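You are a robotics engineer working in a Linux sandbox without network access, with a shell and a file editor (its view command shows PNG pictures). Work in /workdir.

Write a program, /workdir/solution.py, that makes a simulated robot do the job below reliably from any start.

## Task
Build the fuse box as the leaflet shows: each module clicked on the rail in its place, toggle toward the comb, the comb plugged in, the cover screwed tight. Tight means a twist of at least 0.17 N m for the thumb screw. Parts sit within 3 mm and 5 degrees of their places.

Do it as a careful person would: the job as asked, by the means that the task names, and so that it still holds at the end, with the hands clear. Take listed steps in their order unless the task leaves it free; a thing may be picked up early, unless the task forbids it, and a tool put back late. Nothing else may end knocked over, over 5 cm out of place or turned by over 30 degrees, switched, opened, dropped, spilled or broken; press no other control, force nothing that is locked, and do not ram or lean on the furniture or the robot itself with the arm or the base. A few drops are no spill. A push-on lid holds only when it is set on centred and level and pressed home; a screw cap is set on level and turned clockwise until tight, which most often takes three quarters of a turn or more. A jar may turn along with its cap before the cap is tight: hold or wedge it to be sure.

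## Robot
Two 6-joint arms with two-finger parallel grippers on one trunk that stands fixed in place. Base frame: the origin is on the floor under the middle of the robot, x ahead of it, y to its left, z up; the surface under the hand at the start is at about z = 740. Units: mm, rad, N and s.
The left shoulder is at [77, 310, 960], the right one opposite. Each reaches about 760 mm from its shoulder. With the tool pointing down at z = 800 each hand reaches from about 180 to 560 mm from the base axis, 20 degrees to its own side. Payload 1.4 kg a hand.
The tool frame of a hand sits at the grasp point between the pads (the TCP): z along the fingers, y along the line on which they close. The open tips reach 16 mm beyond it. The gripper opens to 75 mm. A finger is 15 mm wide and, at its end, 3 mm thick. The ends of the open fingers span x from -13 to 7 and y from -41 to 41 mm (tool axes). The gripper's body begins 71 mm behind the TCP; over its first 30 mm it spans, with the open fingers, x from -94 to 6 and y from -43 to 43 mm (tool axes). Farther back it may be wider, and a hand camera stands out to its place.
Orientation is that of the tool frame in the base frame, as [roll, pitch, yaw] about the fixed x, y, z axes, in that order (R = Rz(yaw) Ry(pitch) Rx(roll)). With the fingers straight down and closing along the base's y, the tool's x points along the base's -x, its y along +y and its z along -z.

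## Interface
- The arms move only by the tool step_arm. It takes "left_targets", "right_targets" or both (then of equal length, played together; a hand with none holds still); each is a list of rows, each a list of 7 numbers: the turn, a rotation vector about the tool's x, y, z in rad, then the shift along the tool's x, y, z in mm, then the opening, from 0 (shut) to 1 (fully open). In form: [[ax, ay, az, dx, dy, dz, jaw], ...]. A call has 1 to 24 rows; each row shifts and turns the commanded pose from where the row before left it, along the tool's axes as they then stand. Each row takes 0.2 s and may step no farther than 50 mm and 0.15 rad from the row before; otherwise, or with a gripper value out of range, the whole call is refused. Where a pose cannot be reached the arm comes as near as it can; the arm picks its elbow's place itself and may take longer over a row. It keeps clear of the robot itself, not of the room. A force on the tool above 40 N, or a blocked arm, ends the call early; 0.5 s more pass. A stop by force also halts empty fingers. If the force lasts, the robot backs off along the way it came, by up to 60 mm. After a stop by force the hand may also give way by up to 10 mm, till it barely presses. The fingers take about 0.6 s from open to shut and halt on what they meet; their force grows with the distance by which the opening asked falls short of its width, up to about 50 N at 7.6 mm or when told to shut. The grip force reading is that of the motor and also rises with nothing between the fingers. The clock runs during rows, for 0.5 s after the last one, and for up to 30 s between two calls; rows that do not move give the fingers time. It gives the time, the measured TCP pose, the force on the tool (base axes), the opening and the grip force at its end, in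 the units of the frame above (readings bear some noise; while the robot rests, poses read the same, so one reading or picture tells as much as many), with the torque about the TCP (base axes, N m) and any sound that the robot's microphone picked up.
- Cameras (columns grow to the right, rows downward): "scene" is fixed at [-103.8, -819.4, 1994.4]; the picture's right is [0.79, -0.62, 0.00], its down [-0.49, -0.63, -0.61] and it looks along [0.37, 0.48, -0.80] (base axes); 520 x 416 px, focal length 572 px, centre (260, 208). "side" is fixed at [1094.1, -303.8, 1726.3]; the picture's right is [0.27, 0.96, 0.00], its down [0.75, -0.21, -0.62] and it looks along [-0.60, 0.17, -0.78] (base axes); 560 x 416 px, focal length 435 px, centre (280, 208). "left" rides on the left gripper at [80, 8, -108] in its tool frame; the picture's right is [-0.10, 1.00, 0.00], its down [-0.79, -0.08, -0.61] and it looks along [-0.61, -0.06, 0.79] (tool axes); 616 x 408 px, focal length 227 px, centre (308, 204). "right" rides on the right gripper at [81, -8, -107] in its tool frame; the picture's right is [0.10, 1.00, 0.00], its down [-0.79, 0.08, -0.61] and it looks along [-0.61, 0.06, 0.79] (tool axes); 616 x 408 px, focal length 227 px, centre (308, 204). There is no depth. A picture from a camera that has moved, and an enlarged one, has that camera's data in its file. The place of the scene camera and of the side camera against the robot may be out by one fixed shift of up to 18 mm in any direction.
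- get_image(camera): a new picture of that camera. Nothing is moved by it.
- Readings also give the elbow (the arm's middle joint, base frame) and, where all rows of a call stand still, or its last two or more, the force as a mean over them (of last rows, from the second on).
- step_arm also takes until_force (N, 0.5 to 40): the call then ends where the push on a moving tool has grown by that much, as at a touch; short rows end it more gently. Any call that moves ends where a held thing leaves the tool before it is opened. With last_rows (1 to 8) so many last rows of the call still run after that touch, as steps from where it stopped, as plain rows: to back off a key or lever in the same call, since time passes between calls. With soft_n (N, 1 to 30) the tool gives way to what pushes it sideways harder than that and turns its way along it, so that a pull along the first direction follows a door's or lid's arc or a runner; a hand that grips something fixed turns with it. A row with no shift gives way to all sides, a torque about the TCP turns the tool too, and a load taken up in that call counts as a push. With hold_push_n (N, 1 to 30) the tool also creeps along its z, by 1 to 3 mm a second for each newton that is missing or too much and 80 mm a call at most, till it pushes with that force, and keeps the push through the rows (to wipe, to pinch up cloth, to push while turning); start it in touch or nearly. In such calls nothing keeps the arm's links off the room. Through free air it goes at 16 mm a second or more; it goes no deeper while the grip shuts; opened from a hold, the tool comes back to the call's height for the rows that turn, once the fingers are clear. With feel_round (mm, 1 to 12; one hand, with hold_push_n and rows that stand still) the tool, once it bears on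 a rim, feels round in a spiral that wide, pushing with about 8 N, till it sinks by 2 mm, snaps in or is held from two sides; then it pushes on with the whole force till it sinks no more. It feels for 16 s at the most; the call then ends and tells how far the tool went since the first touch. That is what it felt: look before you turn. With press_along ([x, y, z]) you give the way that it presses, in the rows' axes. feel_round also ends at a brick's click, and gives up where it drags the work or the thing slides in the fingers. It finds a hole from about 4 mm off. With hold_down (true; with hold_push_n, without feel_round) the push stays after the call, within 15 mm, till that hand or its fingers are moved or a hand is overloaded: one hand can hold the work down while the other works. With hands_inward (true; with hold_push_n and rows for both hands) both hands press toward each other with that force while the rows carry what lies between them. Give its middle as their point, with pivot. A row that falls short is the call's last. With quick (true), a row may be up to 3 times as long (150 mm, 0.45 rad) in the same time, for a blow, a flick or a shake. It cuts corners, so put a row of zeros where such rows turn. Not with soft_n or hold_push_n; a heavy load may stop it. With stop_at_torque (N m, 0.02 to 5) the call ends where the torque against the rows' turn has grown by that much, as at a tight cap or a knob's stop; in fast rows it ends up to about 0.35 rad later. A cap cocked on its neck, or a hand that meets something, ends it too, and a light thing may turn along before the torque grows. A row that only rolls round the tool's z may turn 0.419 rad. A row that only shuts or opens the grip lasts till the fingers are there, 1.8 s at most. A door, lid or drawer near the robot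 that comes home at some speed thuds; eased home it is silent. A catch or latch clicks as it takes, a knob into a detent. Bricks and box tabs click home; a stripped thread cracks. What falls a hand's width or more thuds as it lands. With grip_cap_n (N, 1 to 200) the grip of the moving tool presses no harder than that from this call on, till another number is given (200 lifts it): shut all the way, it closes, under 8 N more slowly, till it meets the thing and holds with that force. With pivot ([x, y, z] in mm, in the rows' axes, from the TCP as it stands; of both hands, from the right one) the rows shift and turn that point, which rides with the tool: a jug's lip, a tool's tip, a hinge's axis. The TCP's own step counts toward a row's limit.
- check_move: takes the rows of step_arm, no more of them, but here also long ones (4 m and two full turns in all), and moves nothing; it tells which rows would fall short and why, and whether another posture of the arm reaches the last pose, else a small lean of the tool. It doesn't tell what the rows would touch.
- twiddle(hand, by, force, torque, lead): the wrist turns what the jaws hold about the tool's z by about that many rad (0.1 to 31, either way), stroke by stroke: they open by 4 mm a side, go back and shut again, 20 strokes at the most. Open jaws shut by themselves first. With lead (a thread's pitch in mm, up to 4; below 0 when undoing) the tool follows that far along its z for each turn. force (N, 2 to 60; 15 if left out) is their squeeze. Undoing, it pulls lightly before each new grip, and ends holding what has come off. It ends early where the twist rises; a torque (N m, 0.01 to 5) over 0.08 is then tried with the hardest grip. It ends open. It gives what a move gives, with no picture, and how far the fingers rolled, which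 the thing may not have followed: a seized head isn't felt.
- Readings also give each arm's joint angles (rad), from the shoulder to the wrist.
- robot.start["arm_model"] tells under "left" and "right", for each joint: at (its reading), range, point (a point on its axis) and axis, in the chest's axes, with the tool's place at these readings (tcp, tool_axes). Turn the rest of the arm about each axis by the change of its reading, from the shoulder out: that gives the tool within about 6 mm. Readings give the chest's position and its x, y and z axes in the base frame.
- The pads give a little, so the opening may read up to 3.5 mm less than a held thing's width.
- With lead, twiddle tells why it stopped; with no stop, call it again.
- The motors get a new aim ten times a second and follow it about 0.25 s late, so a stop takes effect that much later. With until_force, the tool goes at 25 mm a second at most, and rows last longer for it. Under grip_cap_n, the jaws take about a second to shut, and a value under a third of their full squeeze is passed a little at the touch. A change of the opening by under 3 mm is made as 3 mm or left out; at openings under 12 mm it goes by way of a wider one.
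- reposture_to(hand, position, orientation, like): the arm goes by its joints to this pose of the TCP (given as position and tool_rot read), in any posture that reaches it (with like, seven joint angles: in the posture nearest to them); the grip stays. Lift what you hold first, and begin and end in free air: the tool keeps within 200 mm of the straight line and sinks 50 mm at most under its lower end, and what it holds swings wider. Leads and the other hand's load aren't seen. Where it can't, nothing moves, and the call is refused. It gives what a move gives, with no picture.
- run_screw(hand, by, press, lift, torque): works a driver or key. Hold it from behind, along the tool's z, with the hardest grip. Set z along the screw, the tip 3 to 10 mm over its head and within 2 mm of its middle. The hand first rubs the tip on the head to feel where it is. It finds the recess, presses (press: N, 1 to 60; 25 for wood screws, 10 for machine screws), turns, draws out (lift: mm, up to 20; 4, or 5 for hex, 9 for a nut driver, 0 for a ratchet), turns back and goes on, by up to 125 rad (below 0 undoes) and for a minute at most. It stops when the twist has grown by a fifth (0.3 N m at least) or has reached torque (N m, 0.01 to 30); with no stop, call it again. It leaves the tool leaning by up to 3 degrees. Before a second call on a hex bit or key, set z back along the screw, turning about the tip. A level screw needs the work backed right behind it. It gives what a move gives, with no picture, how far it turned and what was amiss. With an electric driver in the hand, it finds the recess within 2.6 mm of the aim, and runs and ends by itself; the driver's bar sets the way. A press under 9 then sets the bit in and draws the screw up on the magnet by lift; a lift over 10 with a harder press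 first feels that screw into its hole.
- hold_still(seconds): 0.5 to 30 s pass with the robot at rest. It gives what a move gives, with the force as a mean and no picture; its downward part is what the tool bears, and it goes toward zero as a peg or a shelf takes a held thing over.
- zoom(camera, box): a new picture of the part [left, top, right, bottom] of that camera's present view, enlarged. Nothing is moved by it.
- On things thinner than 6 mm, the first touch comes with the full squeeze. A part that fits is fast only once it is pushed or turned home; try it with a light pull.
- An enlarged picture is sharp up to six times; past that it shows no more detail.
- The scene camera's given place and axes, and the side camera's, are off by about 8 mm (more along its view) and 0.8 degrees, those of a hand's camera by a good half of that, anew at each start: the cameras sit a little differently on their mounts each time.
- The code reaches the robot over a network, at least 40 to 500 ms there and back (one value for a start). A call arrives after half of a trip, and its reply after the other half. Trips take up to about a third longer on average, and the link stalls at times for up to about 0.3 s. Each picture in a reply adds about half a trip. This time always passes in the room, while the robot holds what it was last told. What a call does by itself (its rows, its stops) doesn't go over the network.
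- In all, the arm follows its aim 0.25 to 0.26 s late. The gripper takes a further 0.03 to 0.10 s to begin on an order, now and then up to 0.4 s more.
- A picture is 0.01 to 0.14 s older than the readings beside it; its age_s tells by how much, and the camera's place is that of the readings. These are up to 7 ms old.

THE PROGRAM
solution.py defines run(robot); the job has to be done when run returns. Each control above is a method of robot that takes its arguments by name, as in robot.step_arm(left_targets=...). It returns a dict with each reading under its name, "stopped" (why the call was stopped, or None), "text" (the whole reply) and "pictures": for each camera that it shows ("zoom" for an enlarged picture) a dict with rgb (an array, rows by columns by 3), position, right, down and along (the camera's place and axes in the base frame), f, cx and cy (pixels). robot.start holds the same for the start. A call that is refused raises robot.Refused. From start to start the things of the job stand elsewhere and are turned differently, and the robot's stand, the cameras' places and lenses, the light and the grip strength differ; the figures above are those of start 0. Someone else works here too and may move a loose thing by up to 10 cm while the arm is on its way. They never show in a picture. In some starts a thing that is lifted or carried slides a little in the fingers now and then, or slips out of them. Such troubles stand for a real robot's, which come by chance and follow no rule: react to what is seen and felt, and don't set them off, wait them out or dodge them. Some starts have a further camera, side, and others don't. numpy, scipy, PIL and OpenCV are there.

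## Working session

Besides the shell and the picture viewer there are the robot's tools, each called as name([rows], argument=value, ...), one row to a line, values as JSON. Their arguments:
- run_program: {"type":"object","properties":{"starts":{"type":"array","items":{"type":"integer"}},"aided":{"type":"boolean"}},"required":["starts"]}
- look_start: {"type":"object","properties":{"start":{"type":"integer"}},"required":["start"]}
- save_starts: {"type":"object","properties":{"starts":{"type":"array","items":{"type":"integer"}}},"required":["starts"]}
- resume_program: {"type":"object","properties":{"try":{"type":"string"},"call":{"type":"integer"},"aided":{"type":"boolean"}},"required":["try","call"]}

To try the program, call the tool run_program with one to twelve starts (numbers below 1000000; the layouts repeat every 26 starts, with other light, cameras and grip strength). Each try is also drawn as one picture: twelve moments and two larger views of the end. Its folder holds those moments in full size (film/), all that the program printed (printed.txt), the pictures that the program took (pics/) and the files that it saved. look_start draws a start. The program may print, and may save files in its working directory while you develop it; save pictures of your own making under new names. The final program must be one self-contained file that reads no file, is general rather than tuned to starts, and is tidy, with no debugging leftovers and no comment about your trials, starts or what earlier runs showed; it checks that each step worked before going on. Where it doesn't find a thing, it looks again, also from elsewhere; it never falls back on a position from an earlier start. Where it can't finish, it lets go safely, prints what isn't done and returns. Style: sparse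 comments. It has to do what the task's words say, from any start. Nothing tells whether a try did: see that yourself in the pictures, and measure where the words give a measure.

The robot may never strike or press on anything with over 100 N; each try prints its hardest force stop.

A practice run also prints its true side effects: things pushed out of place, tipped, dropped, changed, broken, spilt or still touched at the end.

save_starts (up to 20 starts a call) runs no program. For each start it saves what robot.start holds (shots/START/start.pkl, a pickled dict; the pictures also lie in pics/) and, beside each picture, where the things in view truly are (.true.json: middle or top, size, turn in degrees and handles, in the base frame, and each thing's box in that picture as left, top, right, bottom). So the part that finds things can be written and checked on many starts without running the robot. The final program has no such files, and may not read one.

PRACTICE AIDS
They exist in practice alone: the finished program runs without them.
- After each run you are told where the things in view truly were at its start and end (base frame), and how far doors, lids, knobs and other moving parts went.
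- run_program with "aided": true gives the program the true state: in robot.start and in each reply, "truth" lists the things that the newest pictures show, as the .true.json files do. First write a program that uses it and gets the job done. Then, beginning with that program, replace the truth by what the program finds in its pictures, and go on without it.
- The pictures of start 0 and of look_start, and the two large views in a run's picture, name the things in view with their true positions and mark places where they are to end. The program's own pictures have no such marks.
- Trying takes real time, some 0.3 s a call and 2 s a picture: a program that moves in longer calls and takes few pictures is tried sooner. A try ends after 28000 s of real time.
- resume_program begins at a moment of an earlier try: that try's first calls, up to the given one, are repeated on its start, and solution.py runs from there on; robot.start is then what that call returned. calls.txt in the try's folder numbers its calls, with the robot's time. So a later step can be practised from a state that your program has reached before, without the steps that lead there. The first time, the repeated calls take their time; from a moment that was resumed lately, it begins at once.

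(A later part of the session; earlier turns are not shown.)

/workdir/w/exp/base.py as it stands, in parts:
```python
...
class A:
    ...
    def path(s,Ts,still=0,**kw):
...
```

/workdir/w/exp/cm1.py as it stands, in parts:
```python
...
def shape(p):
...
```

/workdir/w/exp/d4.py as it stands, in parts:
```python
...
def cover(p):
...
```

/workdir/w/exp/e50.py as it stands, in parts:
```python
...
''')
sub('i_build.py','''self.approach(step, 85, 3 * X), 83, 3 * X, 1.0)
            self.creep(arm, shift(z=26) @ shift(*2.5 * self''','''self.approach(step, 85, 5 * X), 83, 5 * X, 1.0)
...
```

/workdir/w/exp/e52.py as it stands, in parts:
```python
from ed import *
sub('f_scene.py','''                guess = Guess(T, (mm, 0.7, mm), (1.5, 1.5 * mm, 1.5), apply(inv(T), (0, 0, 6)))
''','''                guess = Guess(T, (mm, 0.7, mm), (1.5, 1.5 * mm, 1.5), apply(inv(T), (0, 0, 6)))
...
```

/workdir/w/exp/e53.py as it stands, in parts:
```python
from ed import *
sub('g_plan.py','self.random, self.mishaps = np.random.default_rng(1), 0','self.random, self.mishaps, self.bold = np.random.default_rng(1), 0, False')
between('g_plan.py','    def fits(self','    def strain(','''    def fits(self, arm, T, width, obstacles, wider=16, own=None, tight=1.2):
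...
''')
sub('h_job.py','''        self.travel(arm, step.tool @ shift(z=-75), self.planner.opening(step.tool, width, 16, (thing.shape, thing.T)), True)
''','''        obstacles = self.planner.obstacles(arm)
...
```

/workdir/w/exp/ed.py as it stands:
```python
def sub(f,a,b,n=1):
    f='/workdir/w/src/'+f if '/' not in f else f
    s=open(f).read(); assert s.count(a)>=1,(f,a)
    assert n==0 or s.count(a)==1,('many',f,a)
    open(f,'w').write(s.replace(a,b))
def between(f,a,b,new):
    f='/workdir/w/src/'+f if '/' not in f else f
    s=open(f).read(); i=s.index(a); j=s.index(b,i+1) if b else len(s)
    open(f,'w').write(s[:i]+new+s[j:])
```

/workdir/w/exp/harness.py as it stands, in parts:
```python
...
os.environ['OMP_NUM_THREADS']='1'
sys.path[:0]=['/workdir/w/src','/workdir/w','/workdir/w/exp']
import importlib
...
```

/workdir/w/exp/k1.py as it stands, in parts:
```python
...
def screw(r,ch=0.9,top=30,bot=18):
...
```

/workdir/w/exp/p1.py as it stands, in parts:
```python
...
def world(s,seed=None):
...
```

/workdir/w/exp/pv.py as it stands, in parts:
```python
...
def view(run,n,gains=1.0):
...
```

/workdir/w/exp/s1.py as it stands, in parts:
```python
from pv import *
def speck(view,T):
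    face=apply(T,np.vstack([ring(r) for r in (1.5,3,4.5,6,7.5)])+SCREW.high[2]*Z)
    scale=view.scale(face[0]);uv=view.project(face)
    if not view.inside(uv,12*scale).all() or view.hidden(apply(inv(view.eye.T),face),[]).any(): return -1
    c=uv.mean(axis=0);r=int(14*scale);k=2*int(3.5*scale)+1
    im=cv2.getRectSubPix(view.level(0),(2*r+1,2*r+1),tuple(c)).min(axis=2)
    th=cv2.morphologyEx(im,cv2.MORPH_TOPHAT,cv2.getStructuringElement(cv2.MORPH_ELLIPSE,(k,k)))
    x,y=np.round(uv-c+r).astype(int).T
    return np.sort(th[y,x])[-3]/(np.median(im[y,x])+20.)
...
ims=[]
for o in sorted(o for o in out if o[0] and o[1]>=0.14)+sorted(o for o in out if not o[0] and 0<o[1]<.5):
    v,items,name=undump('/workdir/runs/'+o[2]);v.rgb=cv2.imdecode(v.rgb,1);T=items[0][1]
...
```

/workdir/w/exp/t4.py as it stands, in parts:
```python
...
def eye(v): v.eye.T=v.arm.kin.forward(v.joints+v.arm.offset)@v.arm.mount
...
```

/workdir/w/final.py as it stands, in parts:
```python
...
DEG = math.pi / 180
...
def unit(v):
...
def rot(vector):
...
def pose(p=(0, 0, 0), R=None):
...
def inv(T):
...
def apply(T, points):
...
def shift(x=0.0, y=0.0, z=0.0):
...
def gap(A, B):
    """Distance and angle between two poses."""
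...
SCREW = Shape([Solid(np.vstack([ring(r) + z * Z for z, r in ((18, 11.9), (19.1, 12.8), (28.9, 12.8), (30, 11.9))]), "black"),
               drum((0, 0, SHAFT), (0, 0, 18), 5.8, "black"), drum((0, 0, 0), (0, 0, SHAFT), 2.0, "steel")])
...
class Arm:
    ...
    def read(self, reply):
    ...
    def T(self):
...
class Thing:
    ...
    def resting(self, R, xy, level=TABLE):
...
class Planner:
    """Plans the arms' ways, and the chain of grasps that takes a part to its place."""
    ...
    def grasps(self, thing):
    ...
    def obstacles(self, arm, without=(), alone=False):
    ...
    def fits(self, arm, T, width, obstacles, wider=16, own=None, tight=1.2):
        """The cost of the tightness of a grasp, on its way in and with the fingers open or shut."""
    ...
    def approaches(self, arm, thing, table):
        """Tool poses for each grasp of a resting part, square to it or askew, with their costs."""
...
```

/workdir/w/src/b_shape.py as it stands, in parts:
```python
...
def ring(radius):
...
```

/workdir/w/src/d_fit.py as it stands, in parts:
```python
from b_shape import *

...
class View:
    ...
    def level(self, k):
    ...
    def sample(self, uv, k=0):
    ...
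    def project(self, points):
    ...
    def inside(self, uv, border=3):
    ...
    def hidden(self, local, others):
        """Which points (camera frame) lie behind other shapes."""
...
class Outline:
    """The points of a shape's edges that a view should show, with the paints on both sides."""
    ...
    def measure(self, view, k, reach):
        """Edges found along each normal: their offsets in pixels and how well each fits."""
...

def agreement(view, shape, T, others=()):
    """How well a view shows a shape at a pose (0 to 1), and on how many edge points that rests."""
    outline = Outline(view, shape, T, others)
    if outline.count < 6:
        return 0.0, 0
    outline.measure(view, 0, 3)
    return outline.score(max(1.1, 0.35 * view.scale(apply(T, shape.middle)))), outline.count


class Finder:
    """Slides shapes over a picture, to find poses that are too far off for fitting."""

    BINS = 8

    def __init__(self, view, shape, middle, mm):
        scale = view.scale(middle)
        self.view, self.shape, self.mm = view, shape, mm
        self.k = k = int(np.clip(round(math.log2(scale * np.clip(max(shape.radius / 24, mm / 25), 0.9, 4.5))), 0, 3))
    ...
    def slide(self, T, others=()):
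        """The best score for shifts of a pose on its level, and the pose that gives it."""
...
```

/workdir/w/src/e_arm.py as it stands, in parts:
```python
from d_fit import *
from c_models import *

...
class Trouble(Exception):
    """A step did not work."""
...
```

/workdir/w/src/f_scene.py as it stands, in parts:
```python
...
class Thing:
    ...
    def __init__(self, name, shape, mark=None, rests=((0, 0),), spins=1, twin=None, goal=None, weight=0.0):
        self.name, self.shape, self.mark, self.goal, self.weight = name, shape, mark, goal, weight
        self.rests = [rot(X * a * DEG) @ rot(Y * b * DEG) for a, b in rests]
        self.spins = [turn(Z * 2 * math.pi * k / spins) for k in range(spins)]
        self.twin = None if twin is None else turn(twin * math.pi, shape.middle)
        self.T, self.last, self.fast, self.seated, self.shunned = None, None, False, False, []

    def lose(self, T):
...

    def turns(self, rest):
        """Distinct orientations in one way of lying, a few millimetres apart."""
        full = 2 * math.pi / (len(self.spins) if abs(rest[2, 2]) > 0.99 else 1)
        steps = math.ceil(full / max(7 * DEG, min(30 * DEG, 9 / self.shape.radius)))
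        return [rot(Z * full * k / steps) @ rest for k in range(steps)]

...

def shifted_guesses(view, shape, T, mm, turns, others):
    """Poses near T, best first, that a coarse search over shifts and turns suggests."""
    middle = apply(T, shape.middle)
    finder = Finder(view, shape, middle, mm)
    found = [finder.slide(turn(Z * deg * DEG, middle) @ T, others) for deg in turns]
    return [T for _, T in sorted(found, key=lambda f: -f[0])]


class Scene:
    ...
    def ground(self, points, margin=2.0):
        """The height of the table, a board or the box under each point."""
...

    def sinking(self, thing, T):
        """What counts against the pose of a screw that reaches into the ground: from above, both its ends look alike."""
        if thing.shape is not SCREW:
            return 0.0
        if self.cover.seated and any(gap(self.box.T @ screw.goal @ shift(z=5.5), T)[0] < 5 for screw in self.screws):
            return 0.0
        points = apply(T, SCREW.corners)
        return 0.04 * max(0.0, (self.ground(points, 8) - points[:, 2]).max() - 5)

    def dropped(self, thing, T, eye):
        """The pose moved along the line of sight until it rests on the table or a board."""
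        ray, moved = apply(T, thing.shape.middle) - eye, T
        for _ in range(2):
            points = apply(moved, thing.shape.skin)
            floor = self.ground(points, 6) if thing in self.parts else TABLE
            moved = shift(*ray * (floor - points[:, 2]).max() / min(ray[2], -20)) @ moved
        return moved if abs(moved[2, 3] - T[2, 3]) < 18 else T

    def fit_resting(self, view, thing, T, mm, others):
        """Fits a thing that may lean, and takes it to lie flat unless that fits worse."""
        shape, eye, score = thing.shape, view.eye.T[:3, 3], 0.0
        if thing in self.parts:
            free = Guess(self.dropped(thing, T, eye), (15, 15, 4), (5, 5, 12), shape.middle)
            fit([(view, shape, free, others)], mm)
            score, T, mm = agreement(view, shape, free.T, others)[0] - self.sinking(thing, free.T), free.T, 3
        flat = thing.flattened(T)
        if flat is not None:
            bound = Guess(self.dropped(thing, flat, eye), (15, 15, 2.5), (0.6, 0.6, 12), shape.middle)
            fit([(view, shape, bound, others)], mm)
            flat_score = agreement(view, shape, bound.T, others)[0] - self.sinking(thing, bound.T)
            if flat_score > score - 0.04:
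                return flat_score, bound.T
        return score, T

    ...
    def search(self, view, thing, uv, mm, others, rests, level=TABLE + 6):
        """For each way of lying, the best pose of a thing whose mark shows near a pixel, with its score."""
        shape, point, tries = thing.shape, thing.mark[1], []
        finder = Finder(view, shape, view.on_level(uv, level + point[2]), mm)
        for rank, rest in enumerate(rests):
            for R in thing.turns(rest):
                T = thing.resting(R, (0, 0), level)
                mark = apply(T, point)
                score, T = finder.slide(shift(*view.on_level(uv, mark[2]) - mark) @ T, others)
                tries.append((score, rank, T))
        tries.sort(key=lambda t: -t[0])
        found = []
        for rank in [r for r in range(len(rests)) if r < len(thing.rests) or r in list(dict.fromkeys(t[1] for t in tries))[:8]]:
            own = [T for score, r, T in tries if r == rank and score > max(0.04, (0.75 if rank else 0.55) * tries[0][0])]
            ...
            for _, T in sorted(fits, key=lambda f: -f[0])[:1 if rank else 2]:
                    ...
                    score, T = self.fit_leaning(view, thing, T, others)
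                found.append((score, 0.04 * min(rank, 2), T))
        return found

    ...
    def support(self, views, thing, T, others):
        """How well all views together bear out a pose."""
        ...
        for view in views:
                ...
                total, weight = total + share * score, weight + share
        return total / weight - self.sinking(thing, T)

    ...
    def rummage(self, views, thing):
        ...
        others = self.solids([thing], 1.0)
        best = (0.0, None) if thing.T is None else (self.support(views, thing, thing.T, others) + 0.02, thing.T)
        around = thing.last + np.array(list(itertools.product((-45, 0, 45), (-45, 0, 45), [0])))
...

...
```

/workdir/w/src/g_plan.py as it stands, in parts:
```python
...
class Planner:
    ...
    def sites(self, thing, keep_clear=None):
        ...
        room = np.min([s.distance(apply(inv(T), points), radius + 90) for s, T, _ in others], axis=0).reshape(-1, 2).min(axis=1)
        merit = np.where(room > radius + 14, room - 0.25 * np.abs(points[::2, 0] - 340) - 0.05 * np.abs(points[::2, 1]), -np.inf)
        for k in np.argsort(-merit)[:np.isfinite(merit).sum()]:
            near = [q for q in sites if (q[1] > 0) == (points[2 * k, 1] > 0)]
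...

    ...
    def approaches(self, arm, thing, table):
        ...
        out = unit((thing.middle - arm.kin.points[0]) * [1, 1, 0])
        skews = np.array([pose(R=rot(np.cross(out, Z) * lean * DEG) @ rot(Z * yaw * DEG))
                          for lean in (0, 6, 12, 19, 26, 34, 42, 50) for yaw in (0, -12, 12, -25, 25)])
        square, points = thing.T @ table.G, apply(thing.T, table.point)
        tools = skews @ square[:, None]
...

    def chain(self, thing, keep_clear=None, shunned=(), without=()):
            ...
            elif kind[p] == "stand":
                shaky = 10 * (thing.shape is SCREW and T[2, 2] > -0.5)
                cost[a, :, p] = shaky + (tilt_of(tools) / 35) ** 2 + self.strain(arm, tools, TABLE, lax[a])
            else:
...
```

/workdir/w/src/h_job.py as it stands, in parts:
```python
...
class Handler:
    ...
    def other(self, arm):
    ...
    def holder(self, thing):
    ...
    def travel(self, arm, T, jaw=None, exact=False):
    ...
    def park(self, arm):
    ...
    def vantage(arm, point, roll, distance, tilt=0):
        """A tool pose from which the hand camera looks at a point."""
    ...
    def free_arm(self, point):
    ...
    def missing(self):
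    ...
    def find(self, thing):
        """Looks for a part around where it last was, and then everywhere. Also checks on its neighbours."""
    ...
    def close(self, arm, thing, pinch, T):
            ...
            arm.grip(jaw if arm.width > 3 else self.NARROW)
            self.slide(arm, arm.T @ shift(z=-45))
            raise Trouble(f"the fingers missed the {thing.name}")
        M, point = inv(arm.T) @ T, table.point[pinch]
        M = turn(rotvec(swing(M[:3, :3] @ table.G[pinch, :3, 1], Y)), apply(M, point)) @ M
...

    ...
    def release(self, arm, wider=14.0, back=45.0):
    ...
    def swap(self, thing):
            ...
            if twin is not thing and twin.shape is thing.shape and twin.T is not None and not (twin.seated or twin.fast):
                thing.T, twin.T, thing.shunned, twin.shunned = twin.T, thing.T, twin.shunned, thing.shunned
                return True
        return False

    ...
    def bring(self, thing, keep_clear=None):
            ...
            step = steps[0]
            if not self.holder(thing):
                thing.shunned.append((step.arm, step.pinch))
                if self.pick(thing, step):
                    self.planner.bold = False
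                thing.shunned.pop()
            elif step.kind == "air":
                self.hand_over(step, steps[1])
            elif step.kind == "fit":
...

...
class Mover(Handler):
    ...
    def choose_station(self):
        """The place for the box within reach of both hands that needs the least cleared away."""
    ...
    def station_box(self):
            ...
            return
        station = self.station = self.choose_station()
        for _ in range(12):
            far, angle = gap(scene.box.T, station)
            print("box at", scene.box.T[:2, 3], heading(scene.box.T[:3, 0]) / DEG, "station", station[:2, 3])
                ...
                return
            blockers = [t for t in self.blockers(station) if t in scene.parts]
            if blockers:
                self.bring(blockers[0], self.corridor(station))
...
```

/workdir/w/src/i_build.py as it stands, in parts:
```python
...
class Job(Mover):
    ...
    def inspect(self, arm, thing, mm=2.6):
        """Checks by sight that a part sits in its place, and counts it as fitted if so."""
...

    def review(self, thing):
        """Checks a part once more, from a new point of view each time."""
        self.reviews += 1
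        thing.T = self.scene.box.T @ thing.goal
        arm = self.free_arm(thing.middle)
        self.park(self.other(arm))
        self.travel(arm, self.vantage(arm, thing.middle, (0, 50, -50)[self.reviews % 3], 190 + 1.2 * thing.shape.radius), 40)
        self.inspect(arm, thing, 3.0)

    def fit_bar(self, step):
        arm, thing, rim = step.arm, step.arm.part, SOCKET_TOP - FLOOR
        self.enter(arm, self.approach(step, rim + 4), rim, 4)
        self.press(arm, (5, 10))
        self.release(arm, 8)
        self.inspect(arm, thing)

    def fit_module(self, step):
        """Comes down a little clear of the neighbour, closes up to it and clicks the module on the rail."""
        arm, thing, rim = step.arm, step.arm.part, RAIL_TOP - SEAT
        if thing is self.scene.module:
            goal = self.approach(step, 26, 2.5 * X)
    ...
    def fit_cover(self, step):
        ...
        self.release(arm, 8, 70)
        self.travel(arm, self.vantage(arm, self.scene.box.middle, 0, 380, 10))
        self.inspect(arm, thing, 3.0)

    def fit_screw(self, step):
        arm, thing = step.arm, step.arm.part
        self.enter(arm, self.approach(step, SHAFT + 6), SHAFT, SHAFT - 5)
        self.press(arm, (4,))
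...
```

View /workdir/w/o.png

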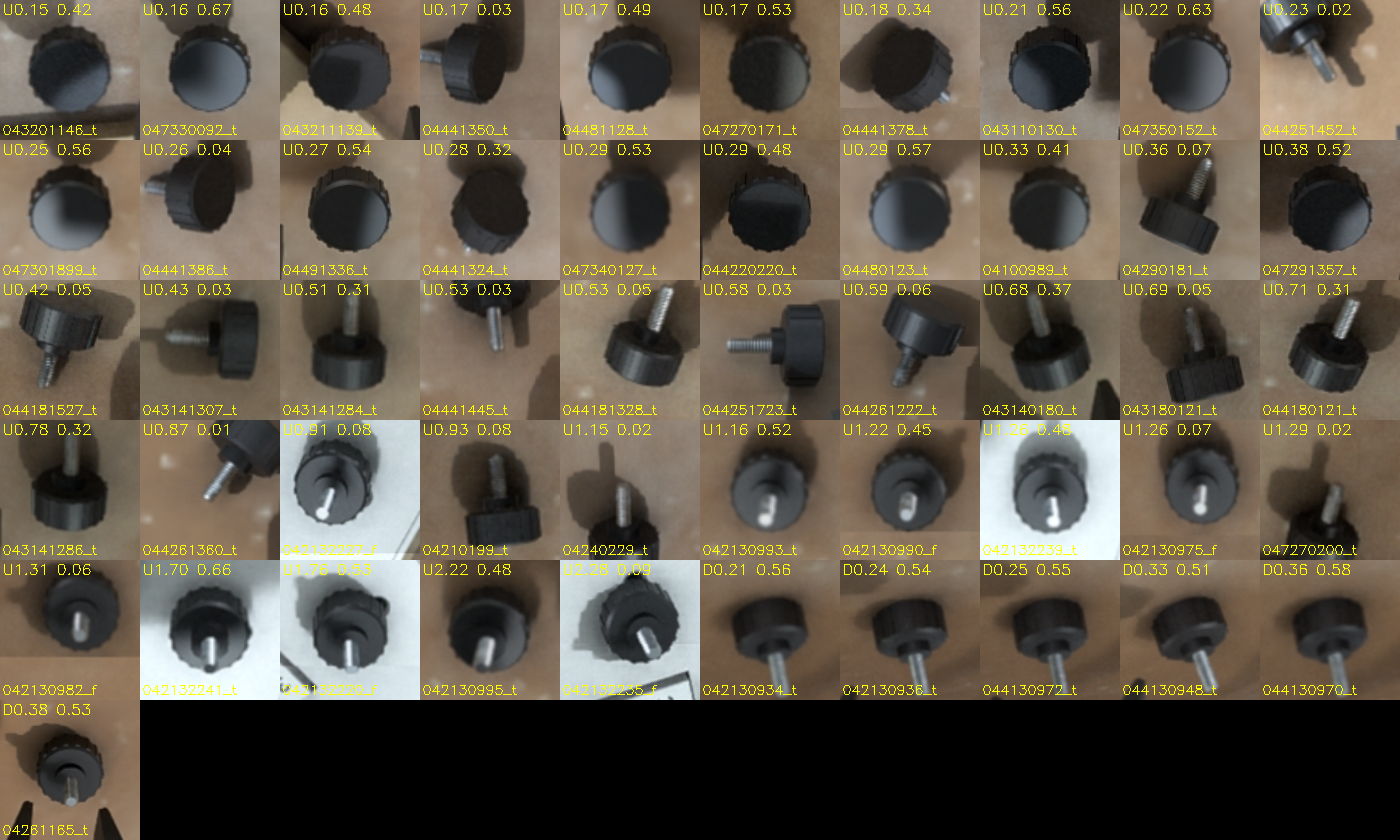

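```bash
cd /workdir/w; cat > /tmp/e.py <<'E'
import sys;sys.path[:0]=['/workdir/w/exp']
from ed import *
between('f_scene.py','    def sinking(','    def dropped(','''    def unlikely(self, views, thing, T):
        """What counts against the pose of a screw, whose two ends look alike from above:
        that it reaches into the ground, or that a shaft shows where the top of its knob should be."""
        if thing.shape is not SCREW:
            return 0.0
        points = apply(T, SCREW.corners)
        sunk = (self.ground(points, 8) - points[:, 2]).max()
        if self.cover.seated and any(gap(self.box.T @ screw.goal @ shift(z=5.5), T)[0] < 5 for screw in self.screws):
            sunk = 0.0
        return 0.04 * max(0.0, sunk - 5) + np.clip(max(speck(view, T) for view in views) - 0.25, 0, 0.4)

''')
sub('f_scene.py','self.sinking(thing, free.T)','self.unlikely([view], thing, free.T)')
sub('f_scene.py','self.sinking(thing, bound.T)','self.unlikely([view], thing, bound.T)')
sub('f_scene.py','self.sinking(thing, T)','self.unlikely(views, thing, T)')
sub('f_scene.py','''def shifted_guesses(''','''def speck(view, T):
    """How clearly something small and light shows on the top of a screw's knob."""
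    rim = apply(T, ring(10) + SCREW.high[2] * Z)
    middle, uv = rim.mean(axis=0), view.project(rim)
    scale, facing = view.scale(middle), unit(view.eye.T[:3, 3] - middle) @ T[:3, 2]
    if facing < 0.7 or scale < 1.3 or not view.inside(uv).all() or view.hidden(apply(inv(view.eye.T), rim), []).any():
        return 0.0
    left, top, width, height = cv2.boundingRect(np.int32(uv))
    light = view.level(0)[top:top + height, left:left + width].min(axis=2)
    face = cv2.fillConvexPoly(np.zeros_like(light), np.int32(uv) - (left, top), 1) > 0
    disc = cv2.getStructuringElement(cv2.MORPH_ELLIPSE, (2 * int(3.5 * scale) + 1,) * 2)
    specks = cv2.morphologyEx(np.where(face, light, 255).astype(np.uint8), cv2.MORPH_TOPHAT, disc)
    return np.percentile(specks[face], 97) / (np.median(light[face]) + 20.0)


def shifted_guesses(''')
E
python3 /tmp/e.py; cd exp; python3 - <<'E'
import re
s=open('s1.py').read()
s=s[:s.index('def speck')]+s[s.index('out=[]'):]
open('s1.py','w').write(s)
E
python3 s1.py | cut -c1-1500 | grep -v np.True_ | grep -v np.False_
```

```text
True 230 [0.0, 0.0, 0.0, 0.0, 0.0, 0.0, 0.0, 0.0, 0.0, 0.0, 0.0, 0.0, 0.0, 0.0, 0.0, 0.0, 0.01, 0.01, 0.01, 0.01, 0.02, 0.02, 0.02, 0.02, 0.02, 0.02, 0.02, 0.02, 0.02, 0.02, 0.02, 0.02, 0.02, 0.02, 0.02, 0.02, 0.02, 0.02, 0.02, 0.02, 0.02, 0.02, 0.02, 0.02, 0.03, 0.03, 0.03, 0.03, 0.03, 0.03, 0.03, 0.03, 0.03, 0.03, 0.03, 0.03, 0.03, 0.03, 0.03, 0.03, 0.03, 0.03, 0.03, 0.03, 0.03, 0.03, 0.03, 0.04, 0.04, 0.04, 0.04, 0.04, 0.04, 0.04, 0.04, 0.04, 0.04, 0.04, 0.04, 0.04, 0.04, 0.04, 0.04, 0.04, 0.04, 0.04, 0.04, 0.04, 0.04, 0.04, 0.04, 0.04, 0.04, 0.04, 0.05, 0.05, 0.05, 0.05, 0.05, 0.05, 0.05, 0.05, 0.05, 0.05, 0.05, 0.05, 0.05, 0.05, 0.05, 0.05, 0.05, 0.05, 0.05, 0.06, 0.06, 0.06, 0.06, 0.06, 0.06, 0.06, 0.06, 0.06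, 0.06, 0.06, 0.06, 0.06, 0.06, 0.06, 0.06, 0.06, 0.06, 0.06, 0.07, 0.07, 0.07, 0.07, 0.07, 0.07, 0.07, 0.07, 0.07, 0.07, 0.07, 0.07, 0.07, 0.08, 0.08, 0.08, 0.08, 0.08, 0.08, 0.08, 0.08, 0.09, 0.09, 0.09, 0.1, 0.1, 0.1, 0.1, 0.1, 0.11, 0.11, 0.11, 0.11, 0.11, 0.11, 0.11, 0.12, 0.13, 0.13, 0.13, 0.13, 0.13, 0.13, 0.14, 0.14, 0.15, 0.15, 0.15, 0.15, 0.16, 0.19, 0.19, 0.22, 0.23, 0.23, 0.24, 0.25, 0.26, 0.26, 0.27, 0.27, 0.28, 0.31, 0.33, 0.36, 0.36, 0.37, 0.37, 0.38, 0.39, 0.4, 0.51, 0.52, 0.54, 0.58, 0.62, 0.63, 0.67, 0.72, 0.77, 0.79, 0.8, 0.81, 0.88, 0.93, 0.98, 1.08, 1.09, 1.1, 1.13, 1.16, 1.23, 1.35, 1.35, 1.65, 1.78, 2.16, 2.31]
False 25 [0.0, 0.0, 0.0, 0.0, 0.0, 0.0, 0.0, 0.43, 0.87, 0.99, 1.02, 1.1, 1.11, 1.15, 1.16, 1.22, 1.26, 1.26, 1.28, 1.42, 1.44, 1.72, 1.75, 1.78, 1.91]
```

View /workdir/w/o.png

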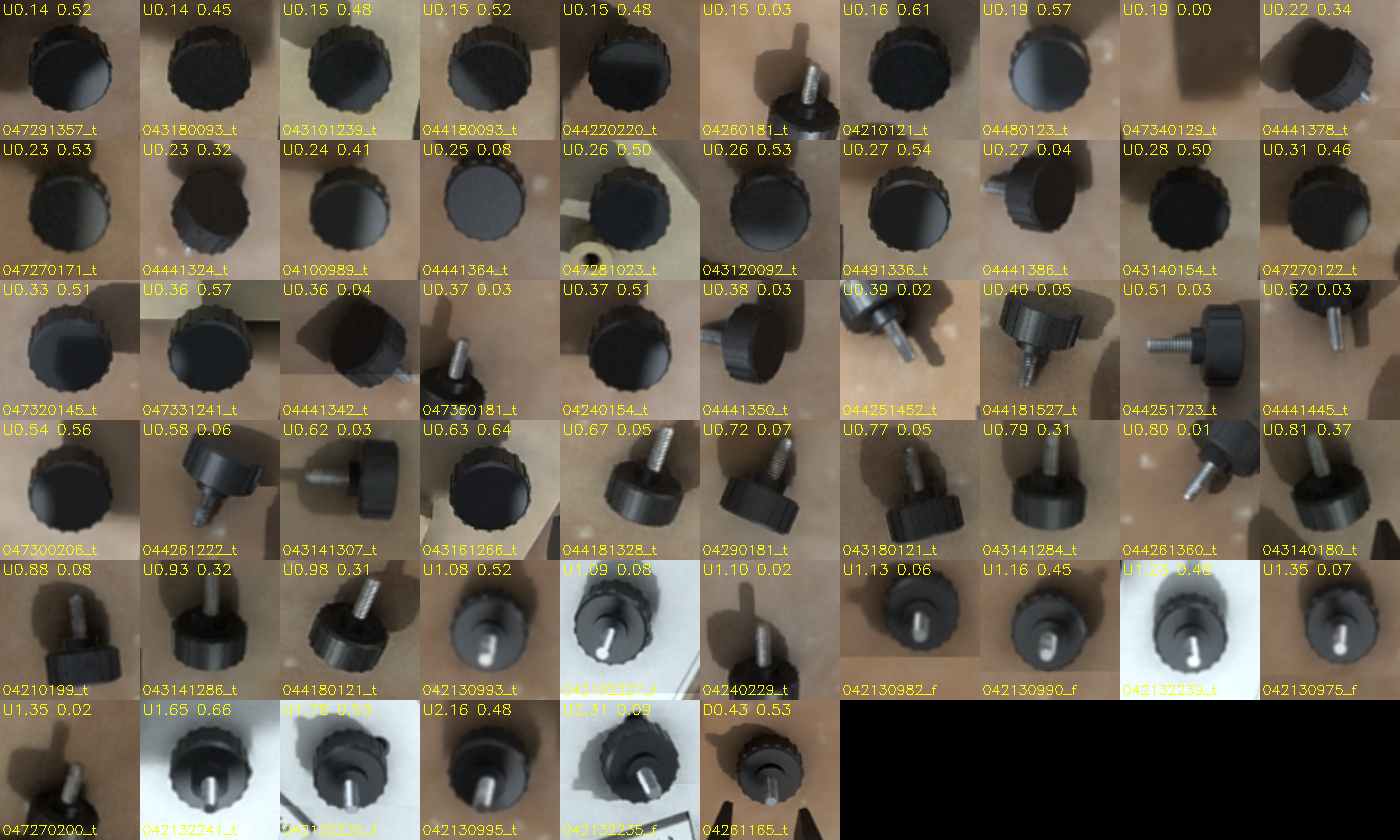

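```bash
cd /workdir/w; cat > /tmp/e.py <<'E'
import sys;sys.path[:0]=['/workdir/w/exp']
from ed import *
between('f_scene.py','def speck(','def shifted_guesses(','''def speck(view, T):
    """How clearly something small and light shows on the top of a screw's knob."""
    grid = np.moveaxis(np.mgrid[-18:18.1:0.5, -18:18.1:0.5, 0:1][..., 0], 0, -1)
    radius, top = np.linalg.norm(grid, axis=-1), apply(T, grid + SCREW.high[2] * Z)
    uv, inner = view.project(top), radius < 7.5
    if (unit(view.eye.T[:3, 3] - T[:3, 3]) @ T[:3, 2] < 0.7 or not view.inside(uv[inner]).all()
            or view.hidden(apply(inv(view.eye.T), top[inner][::20]), []).any()):
        return 0.0
    light = np.where(radius < 10, view.sample(uv).min(axis=-1), 255).astype(np.uint8)
    specks = cv2.morphologyEx(light, cv2.MORPH_TOPHAT, cv2.getStructuringElement(cv2.MORPH_ELLIPSE, (15, 15)))
    return np.percentile(specks[inner], 95) / (np.median(light[inner]) + 20.0)


''')
E
python3 /tmp/e.py; cd exp; sed -i 's/o\[1\]>=0.14/o[1]>=0.09/' s1.py; python3 s1.py | cut -c1-1500 | grep False\ ; sed -n 1,60p ../src/a_geom.py
```

```text
False 25 [0.0, 0.0, 0.0, 0.0, 0.0, 0.0, 0.0, 0.31, 0.47, 0.71, 1.04, 1.05, 1.06, 1.1, 1.2, 1.24, 1.26, 1.28, 1.28, 1.29, 1.41, 1.8, 1.81, 1.88, 1.9]
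import collections
import contextlib
import copy
import itertools
import math

import cv2
import numpy as np
from scipy.spatial import ConvexHull
from scipy.spatial.transform import Rotation

TABLE = 740.0
X, Y, Z = np.eye(3)
DEG = math.pi / 180


# ---------------------------------------------------------------- rigid poses

def unit(v):
    v = np.asarray(v, float)
    return v / max(np.linalg.norm(v), 1e-12)


def rot(vector):
    return cv2.Rodrigues(np.asarray(vector, float))[0]


def rotvec(R):
    return Rotation.from_matrix(R[:3, :3]).as_rotvec()


def pose(p=(0, 0, 0), R=None):
    T = np.eye(4)
    T[:3, 3] = p
    if R is not None:
        T[:3, :3] = R
    return T


def inv(T):
    return pose(-T[:3, :3].T @ T[:3, 3], T[:3, :3].T)


def apply(T, points):
    return np.asarray(points, float) @ T[:3, :3].T + T[:3, 3]


def shift(x=0.0, y=0.0, z=0.0):
    return pose((x, y, z))


def turn(vector, about=(0, 0, 0)):
    R = rot(vector)
    about = np.asarray(about, float)
    return pose(about - R @ about, R)


def gap(A, B):
    """Distance and angle between two poses."""
    cos = (np.sum(A[:3, :3] * B[:3, :3]) - 1) / 2
```

View /workdir/w/o.png

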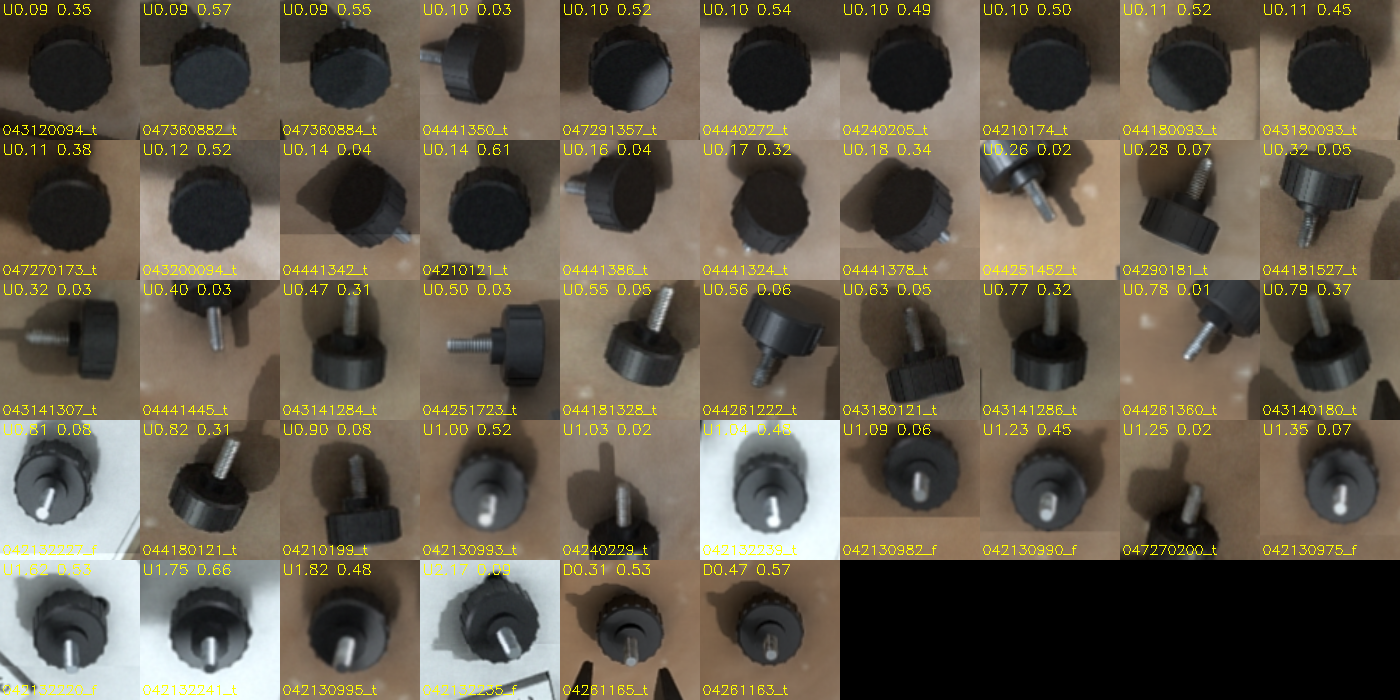

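```bash
cd /workdir/w; cp src_bak7/f_scene.py src/f_scene.py; cat > /tmp/e.py <<'E'
import sys;sys.path[:0]=['/workdir/w/exp']
from ed import *
sub('d_fit.py','from b_shape import *','from c_models import *')
between('d_fit.py','def agreement(','class Finder','''def speck(view, T):
    """How clearly something small and light shows where the top of a screw's knob should be."""
    grid = np.moveaxis(np.mgrid[-18:18.1:0.5, -18:18.1:0.5, 0:1][..., 0], 0, -1)
    radius, top = np.linalg.norm(grid, axis=-1), apply(T, grid + SCREW.high[2] * Z)
    uv, inner = view.project(top), radius < 7.5
    if (unit(view.eye.T[:3, 3] - T[:3, 3]) @ T[:3, 2] < 0.7 or not view.inside(uv[inner]).all()
            or view.hidden(apply(inv(view.eye.T), top[inner][::20]), []).any()):
        return 0.0
    light = np.where(radius < 10, view.sample(uv).min(axis=-1), 255).astype(np.uint8)
    specks = cv2.morphologyEx(light, cv2.MORPH_TOPHAT, cv2.getStructuringElement(cv2.MORPH_ELLIPSE, (15, 15)))
    return np.percentile(specks[inner], 95) / (np.median(light[inner]) + 20.0)


def agreement(view, shape, T, others=()):
    """How well a view shows a shape at a pose (0 to 1), and on how many edge points that rests."""
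    outline = Outline(view, shape, T, others)
    if outline.count < 6:
        return 0.0, 0
    outline.measure(view, 0, 3)
    score = outline.score(max(1.1, 0.35 * view.scale(apply(T, shape.middle))))
    if shape is SCREW and score > 0.2:  # one that stands on its head has the same outline from above
        score *= float(np.interp(speck(view, T), (0.17, 0.36), (1.0, 0.35)))
    return score, outline.count


''')
sub('e_arm.py','from d_fit import *\nfrom c_models import *','from d_fit import *')
# refuted poses
sub('f_scene.py','self.T, self.last, self.fast, self.seated, self.shunned = None, None, False, False, []','self.T, self.last, self.fast, self.seated = None, None, False, False\n        self.shunned, self.missed = [], []')
sub('f_scene.py','''    def turns(self, rest):''','''    def refuted(self, T):
        """What counts against a pose because the fingers have found nothing there."""
        middle = apply(T, self.shape.middle)
        alike = [np.linalg.norm(apply(U, self.shape.middle) - middle) < 15 and min(gap(U @ S, T)[1] for S in self.spins) < 25 * DEG
                 for U in self.missed]
        return 0.1 * min(2, sum(alike))

    def turns(self, rest):''')
sub('f_scene.py','''                found.append((score, 0.04 * min(rank, 2), T))''','''                found.append((score - thing.refuted(T) / 2, 0.04 * min(rank, 2) + thing.refuted(T), T))''')
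sub('f_scene.py','''self.support(views, thing, thing.T, others) + 0.02, thing.T)''','''self.support(views, thing, thing.T, others) + 0.02 - thing.refuted(thing.T), thing.T)''')
sub('h_job.py','''            self.slide(arm, arm.T @ shift(z=-45))
            raise Trouble(f"the fingers missed the {thing.name}")
''','''            if not self.holder(thing):
                thing.missed.append(T)
                thing.lose(T)
            self.slide(arm, arm.T @ shift(z=-45))
            raise Trouble(f"the fingers missed the {thing.name}")
        thing.missed = []
''')
sub('h_job.py','''                thing.T, twin.T, thing.shunned, twin.shunned = twin.T, thing.T, twin.shunned, thing.shunned
''','''                for name in ("T", "shunned", "missed"):
                    vars(thing)[name], vars(twin)[name] = getattr(twin, name), getattr(thing, name)
''')
# look for lost parts before the box is drawn over them
sub('h_job.py','''            blockers = [t for t in self.blockers(station) if t in scene.parts]
''','''            for lost in self.missing():
                if lost not in sought and lost.T is None:
                    sought.append(lost)
                    with contextlib.suppress(Trouble):
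                        self.find(lost)
            blockers = [t for t in self.blockers(station) if t in scene.parts]
''')
sub('h_job.py','''        station = self.station = self.choose_station()
''','''        station = self.station = self.choose_station()
        sought = []
''')
# second opinion
between('i_build.py','    def review(self, thing):','    def fit_bar(','''    def review(self, thing):
        """Checks a part once more, from a new point of view each time."""
        self.reviews += 1
        if thing.seated or thing.T is None:
            thing.T = self.scene.box.T @ thing.goal
        arm = self.free_arm(thing.middle)
        self.park(self.other(arm))
        self.travel(arm, self.vantage(arm, thing.middle, (0, 50, -50)[self.reviews % 3], 190 + 1.2 * thing.shape.radius), 40)
        self.inspect(arm, thing, 3.0)

    def let_go(self, arm):
        """Lets go of a fitted part and checks it, in doubt also from elsewhere."""
        thing = arm.part
        self.release(arm, 8)
        try:
            self.inspect(arm, thing)
        except Trouble:
            self.review(thing)

''')
sub('i_build.py','''        self.release(arm, 8)
        self.inspect(arm, thing)
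''','''        self.let_go(arm)
''',0)
sub('i_build.py','''        self.travel(arm, self.vantage(arm, self.scene.box.middle, 0, 380, 10))
        self.inspect(arm, thing, 3.0)
''','''        self.travel(arm, self.vantage(arm, self.scene.box.middle, 0, 380, 10))
        try:
            self.inspect(arm, thing, 3.0)
        except Trouble:
            self.review(thing)
''')
E
python3 /tmp/e.py; grep -n "def fit_bar" -A8 src/i_build.py; cat exp/p1.py; cat exp/pall.sh; ls ../runs/047_start38/*.pkl | head -30
```

```text
194:    def fit_bar(self, step):
195-        arm, thing, rim = step.arm, step.arm.part, SOCKET_TOP - FLOOR
196-        self.enter(arm, self.approach(step, rim + 4), rim, 4)
197-        self.press(arm, (5, 10))
198-        self.let_go(arm)
199-
200-    def fit_module(self, step):
201-        """Comes down a little clear of the neighbour, closes up to it and clicks the module on the rail."""
202-        arm, thing, rim = step.arm, step.arm.part, RAIL_TOP - SEAT
from t4 import *
from g_plan import *
np.set_printoptions(precision=0)
def world(s,seed=None):
    r=Fake();r.start=load(s);S=Scene(r);T=truth(s);rng=np.random.default_rng(seed)
    def get(n): return [t for t in T if t['name']==n]
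    def put(th,t,R):
        yaw=t['yaw']*DEG if seed is None or th in [S.box]+S.boards+S.breakers else rng.uniform(0,7)
        th.T=th.resting(rot(Z*yaw)@R,t['centre']);th.T[2,3]+=(S.ground(apply(th.T,th.shape.skin)).max()-740)*(th in S.parts)
    put(S.box,get('fuse box')[0],np.eye(3))
    for th in S.boards:
        if get(th.name): put(th,get(th.name)[0],np.eye(3))
    if S.boards[1].T is None: S.boards[1].T=pose([*get('fuse box cover')[0]['centre'][:2]+np.array([0,70]),740],S.box.T[:3,:3])
    for th,n in zip(S.bars,('neutral bar','earth bar')): t=get(n)[0];put(th,t,th.rests[t['tilt']>50])
    put(S.module,get('earth leakage module')[0],S.module.rests[rng.integers(2) if seed else s%2])
    L=get('rail breaker');mx=np.mean([u['centre'][0] for u in L]);L.sort(key=lambda t:(t['centre'][0]>mx,t['centre'][1]))
    for th,k in zip(S.breakers,(2,1,5,0,4,3)): put(th,L[k],np.eye(3))
    t=get('busbar comb')[0];put(S.comb,t,S.comb.rests[1 if t['tilt']<20 else 2 if t['tilt']>120 else 0])
    put(S.cover,get('fuse box cover')[0],np.eye(3))
    for th,t in zip(S.screws,get('thumb screw')): put(th,t,th.rests[{0:0,180:1,90:2}[t['tilt']]])
    return S
def show(P,th,c):
    if c is None: return 'NONE'
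    tb=P.grasps(th);T=th.T;o=''
    for arm,g,tool,Q,kind in c:
        k=angle_between(tool[:3,1],(T@tb.G[g])[:3,1])/DEG
        o+=f'{arm.name[0].upper()}w{tb.width[g]:.0f}t{angle_between(tool[:3,2],-Z)/DEG:.0f}'+(f'k{k:.0f}' if k>1 else '')+f'>{kind[0]}{angle_between((Q@tb.G[g])[:3,2],-Z)/DEG:.0f} ';T=Q
    return o.strip()
if __name__=='__main__':
  tables={}
  for s in [int(x) for x in sys.argv[1:]]:
    S=world(s);P=Planner(S);P.tables=tables;y=S.box.T[1,3];S.box.T=pose([335,np.clip(y+100,0,30),740],rot(Z*-90*DEG));t0=time.time();o=[]
    for th in S.parts:
        if clearance([(th.shape,th.T)],[(BOX,S.box.T)])<15: th.T=shift(*(sorted([Q[:3,3] for Q in P.stands(th,None)],key=lambda p:np.linalg.norm(p-th.middle))[0]-th.middle)[:2])@th.T
    for th in S.parts:
        t1=time.time();c=P.chain(th);r=show(P,th,c);th.seated=True
        if c is None or (th is S.cover and len(c)>1) or len(c)>2 and th is not S.module or time.time()-t1>3: o.append(f'{th.name[:3]+th.name[-3:]}[{r}]'+(f'{time.time()-t1:.0f}s' if time.time()-t1>3 else ''))
    print(s,*o,round(time.time()-t0),flush=True)
  print({len(t.G) for t in tables.values()})
export OMP_NUM_THREADS=1; timeout 570 python $1 0 1 2 3 4 5 6 7 8 9 10 11 12 > a.log 2>&1 & timeout 570 python $1 13 14 15 16 17 18 19 20 21 22 23 24 25 > b.log 2>&1; wait; cat a.log b.log
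../runs/047_start38/moves.pkl
../runs/047_start38/state1007.pkl
../runs/047_start38/state203.pkl
../runs/047_start38/state273.pkl
../runs/047_start38/state362.pkl
../runs/047_start38/state433.pkl
../runs/047_start38/state501.pkl
../runs/047_start38/state564.pkl
../runs/047_start38/state634.pkl
../runs/047_start38/state721.pkl
../runs/047_start38/state796.pkl
../runs/047_start38/state85.pkl
../runs/047_start38/state923.pkl
../runs/047_start38/state953.pkl
../runs/047_start38/state961.pkl
../runs/047_start38/state969.pkl
../runs/047_start38/state977.pkl
../runs/047_start38/state985.pkl
../runs/047_start38/state993.pkl
```

```bash
cd /workdir/w/exp; cat > p6.py <<'E'
from p1 import *
S=world(14);P=Planner(S);S.box.T=pose([345,10,740],rot(Z*-90*DEG))
for t in S.parts: t.T=None
def can(th):
    tb=P.grasps(th);obs=P.obstacles(S.arms[0],[th],alone=True);best=[]
    for arm in S.arms:
        tools,cost=P.approaches(arm,th,tb);cost=cost+tb.cost[:,None]
        best+=[(cost[g,v],arm,g,tools[g,v]) for g,v in zip(*np.nonzero(np.isfinite(cost)))]
    for k,(c,arm,g,T) in enumerate(sorted(best,key=lambda b:b[0])[:600]):
        if P.fits(arm,T,tb.width[g],obs,own=(th.shape,th.T))<np.inf: return f'{c:3.0f}'
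    return '  -'
cases={'comb':(S.comb,0),'combup':(S.comb,1),'sup':(S.screws[0],0),'sdown':(S.screws[0],1),'slie':(S.screws[0],2),'bar':(S.bars[0],1),'brk':(S.breakers[0],1)}
P.bold=True
for n in sys.argv[1:]:
    th,r=cases[n]
    for y in (-400,-240):
        o=[]
        for x in (170,185,200,215,230,250):
            s=''
            for yaw in (0,45,90):
                th.T=th.resting(rot(Z*yaw*DEG)@th.rests[r],(x,y));s+=can(th)
            o.append(f'{x}:{s}')
        print(n,y,' | '.join(o),flush=True)
    th.T=None
E
export OMP_NUM_THREADS=1; (timeout 550 python3 p6.py comb sup slie > a.log 2>&1 &  timeout 550 python3 p6.py sdown bar brk > b.log 2>&1; wait); cat a.log b.log
```

```text
comb -400 170:  3  4  3 | 185:  2  3  3 | 200:  2  3  3 | 215:  2  2  3 | 230:  2  2  2 | 250:  1  1  1
comb -240 170:  3  -  - | 185:  2  -  - | 200:  2  -  - | 215:  2  3  - | 230:  2  2  - | 250:  1  1  1
sup -400 170:  -  -  - | 185:  1  4  1 | 200:  0  0  0 | 215:  0  0  0 | 230:  0  0  0 | 250:  0  0  0
sup -240 170:  -  -  - | 185:  1  4  1 | 200:  1  1  1 | 215:  0  0  0 | 230:  0  0  0 | 250:  0  0  0
slie -400 170:  -  - 35 | 185:  -  6  1 | 200: 27  1  1 | 215: 14  1  1 | 230:  1  1  0 | 250:  0  0  0
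slie -240 170:  -  - 17 | 185:  - 18  1 | 200: 50  1  1 | 215: 15  1  1 | 230: 15  1  0 | 250:  0  0  0
sdown -400 170:  -  -  - | 185:  4  4  4 | 200:  3  4  3 | 215:  3  3  3 | 230:  3  3  3 | 250:  1  1  1
sdown -240 170:  -  -  - | 185:  4  4  4 | 200:  3  4  3 | 215:  3  3  3 | 230:  3  3  3 | 250:  1  1  1
bar -400 170:  4  -  - | 185:  4  -  - | 200:  3  4 12 | 215:  3  3  4 | 230:  3  3  3 | 250:  3  3  1
bar -240 170:  4  -  - | 185:  4  -  - | 200:  3 39 12 | 215:  3 12 12 | 230:  3 12 12 | 250:  3  3  1
brk -400 170:  -  8  4 | 185:  -  4  4 | 200:  -  4  4 | 215:  -  4  4 | 230:  3  4  3 | 250:  3  3  1
brk -240 170:  -  -  4 | 185:  -  -  4 | 200:  -  4  4 | 215:  -  4  4 | 230:  -  4  3 | 250: 29  3  1
```

```bash
cd /workdir/w; cat > /tmp/e.py <<'E'
import sys;sys.path[:0]=['/workdir/w/exp']
from ed import *
sub('g_plan.py','''        skews = np.array([pose(R=rot(np.cross(out, Z) * lean * DEG) @ rot(Z * yaw * DEG))
                          for lean in (0, 6, 12, 19, 26, 34, 42, 50) for yaw in (0, -12, 12, -25, 25)])
''','''        leans = [np.cross(out, Z) * deg for deg in (0, 6, 12, 19, 26, 34, 42, 50)]
        leans += [Y * deg for deg in (7, 14, 21, 28, 35) if thing.middle[0] < 270]  # to reach under the trunk
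        skews = np.array([pose(R=rot(lean * DEG) @ rot(Z * yaw * DEG)) for lean in leans for yaw in (0, -12, 12, -25, 25)])
''')
sub('g_plan.py','''        merit = np.where(room > radius + 14, room - 0.25 * np.abs(points[::2, 0] - 340) - 0.05 * np.abs(points[::2, 1]), -np.inf)
''','''        awkward = np.maximum(0.8 * (335 - points[::2, 0]), 0.25 * (points[::2, 0] - 335)) + 0.05 * np.abs(points[::2, 1])
        merit = np.where(room > radius + 14, room - awkward, -np.inf)
''')
sub('g_plan.py','''                shaky = 10 * (thing.shape is SCREW and T[2, 2] > -0.5)
''','''                shaky = 10 * (thing.shape is SCREW and T[2, 2] > -0.5) + max(0.0, 330 - apply(T, thing.shape.middle)[0]) / 12
''')
E
python3 /tmp/e.py; cd exp; export OMP_NUM_THREADS=1; (timeout 550 python3 p6.py comb sup slie combup > a.log 2>&1 &  timeout 550 python3 p6.py sdown bar brk > b.log 2>&1; wait); cat a.log b.log
```

```text
comb -400 170:  3  4  3 | 185:  2  3  3 | 200:  2  3  3 | 215:  2  2  3 | 230:  2  2  2 | 250:  1  1  1
comb -240 170:  3  -  - | 185:  2  -  - | 200:  2  -  - | 215:  2  3  - | 230:  2  2  - | 250:  1  1  1
sup -400 170:  -  -  - | 185:  1  4  1 | 200:  0  0  0 | 215:  0  0  0 | 230:  0  0  0 | 250:  0  0  0
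sup -240 170:  -  -  - | 185:  1  4  1 | 200:  1  1  1 | 215:  0  0  0 | 230:  0  0  0 | 250:  0  0  0
slie -400 170:  -  -  4 | 185:  -  6  1 | 200: 27  1  1 | 215: 14  1  1 | 230:  1  1  0 | 250:  0  0  0
slie -240 170:  -  -  4 | 185:  - 18  1 | 200: 50  1  1 | 215: 15  1  1 | 230: 15  1  0 | 250:  0  0  0
combup -400 170:  2  3  3 | 185:  1  3  3 | 200:  1  1  3 | 215:  0  1  2 | 230:  0  0  2 | 250:  0  0  0
combup -240 170:  2  6  - | 185:  1  3  - | 200:  1  2  - | 215:  0  2 10 | 230:  0  0  5 | 250:  0  0  0
sdown -400 170:  -  -  - | 185:  4  4  4 | 200:  3  4  3 | 215:  3  3  3 | 230:  3  3  3 | 250:  1  1  1
sdown -240 170:  -  -  - | 185:  4  4  4 | 200:  3  4  3 | 215:  3  3  3 | 230:  3  3  3 | 250:  1  1  1
bar -400 170:  4  -  - | 185:  4  - 17 | 200:  3  4 12 | 215:  3  3  4 | 230:  3  3  3 | 250:  3  3  1
bar -240 170:  4  -  - | 185:  4  - 17 | 200:  3 39 12 | 215:  3 12 12 | 230:  3 12 11 | 250:  3  3  1
brk -400 170:  -  8  4 | 185:  -  4  4 | 200:  -  4  4 | 215:  -  4  4 | 230:  3  4  3 | 250:  3  3  1
brk -240 170:  -  -  4 | 185:  -  -  4 | 200:  -  4  4 | 215:  -  4  4 | 230:  -  4  3 | 250: 18  3  1
```

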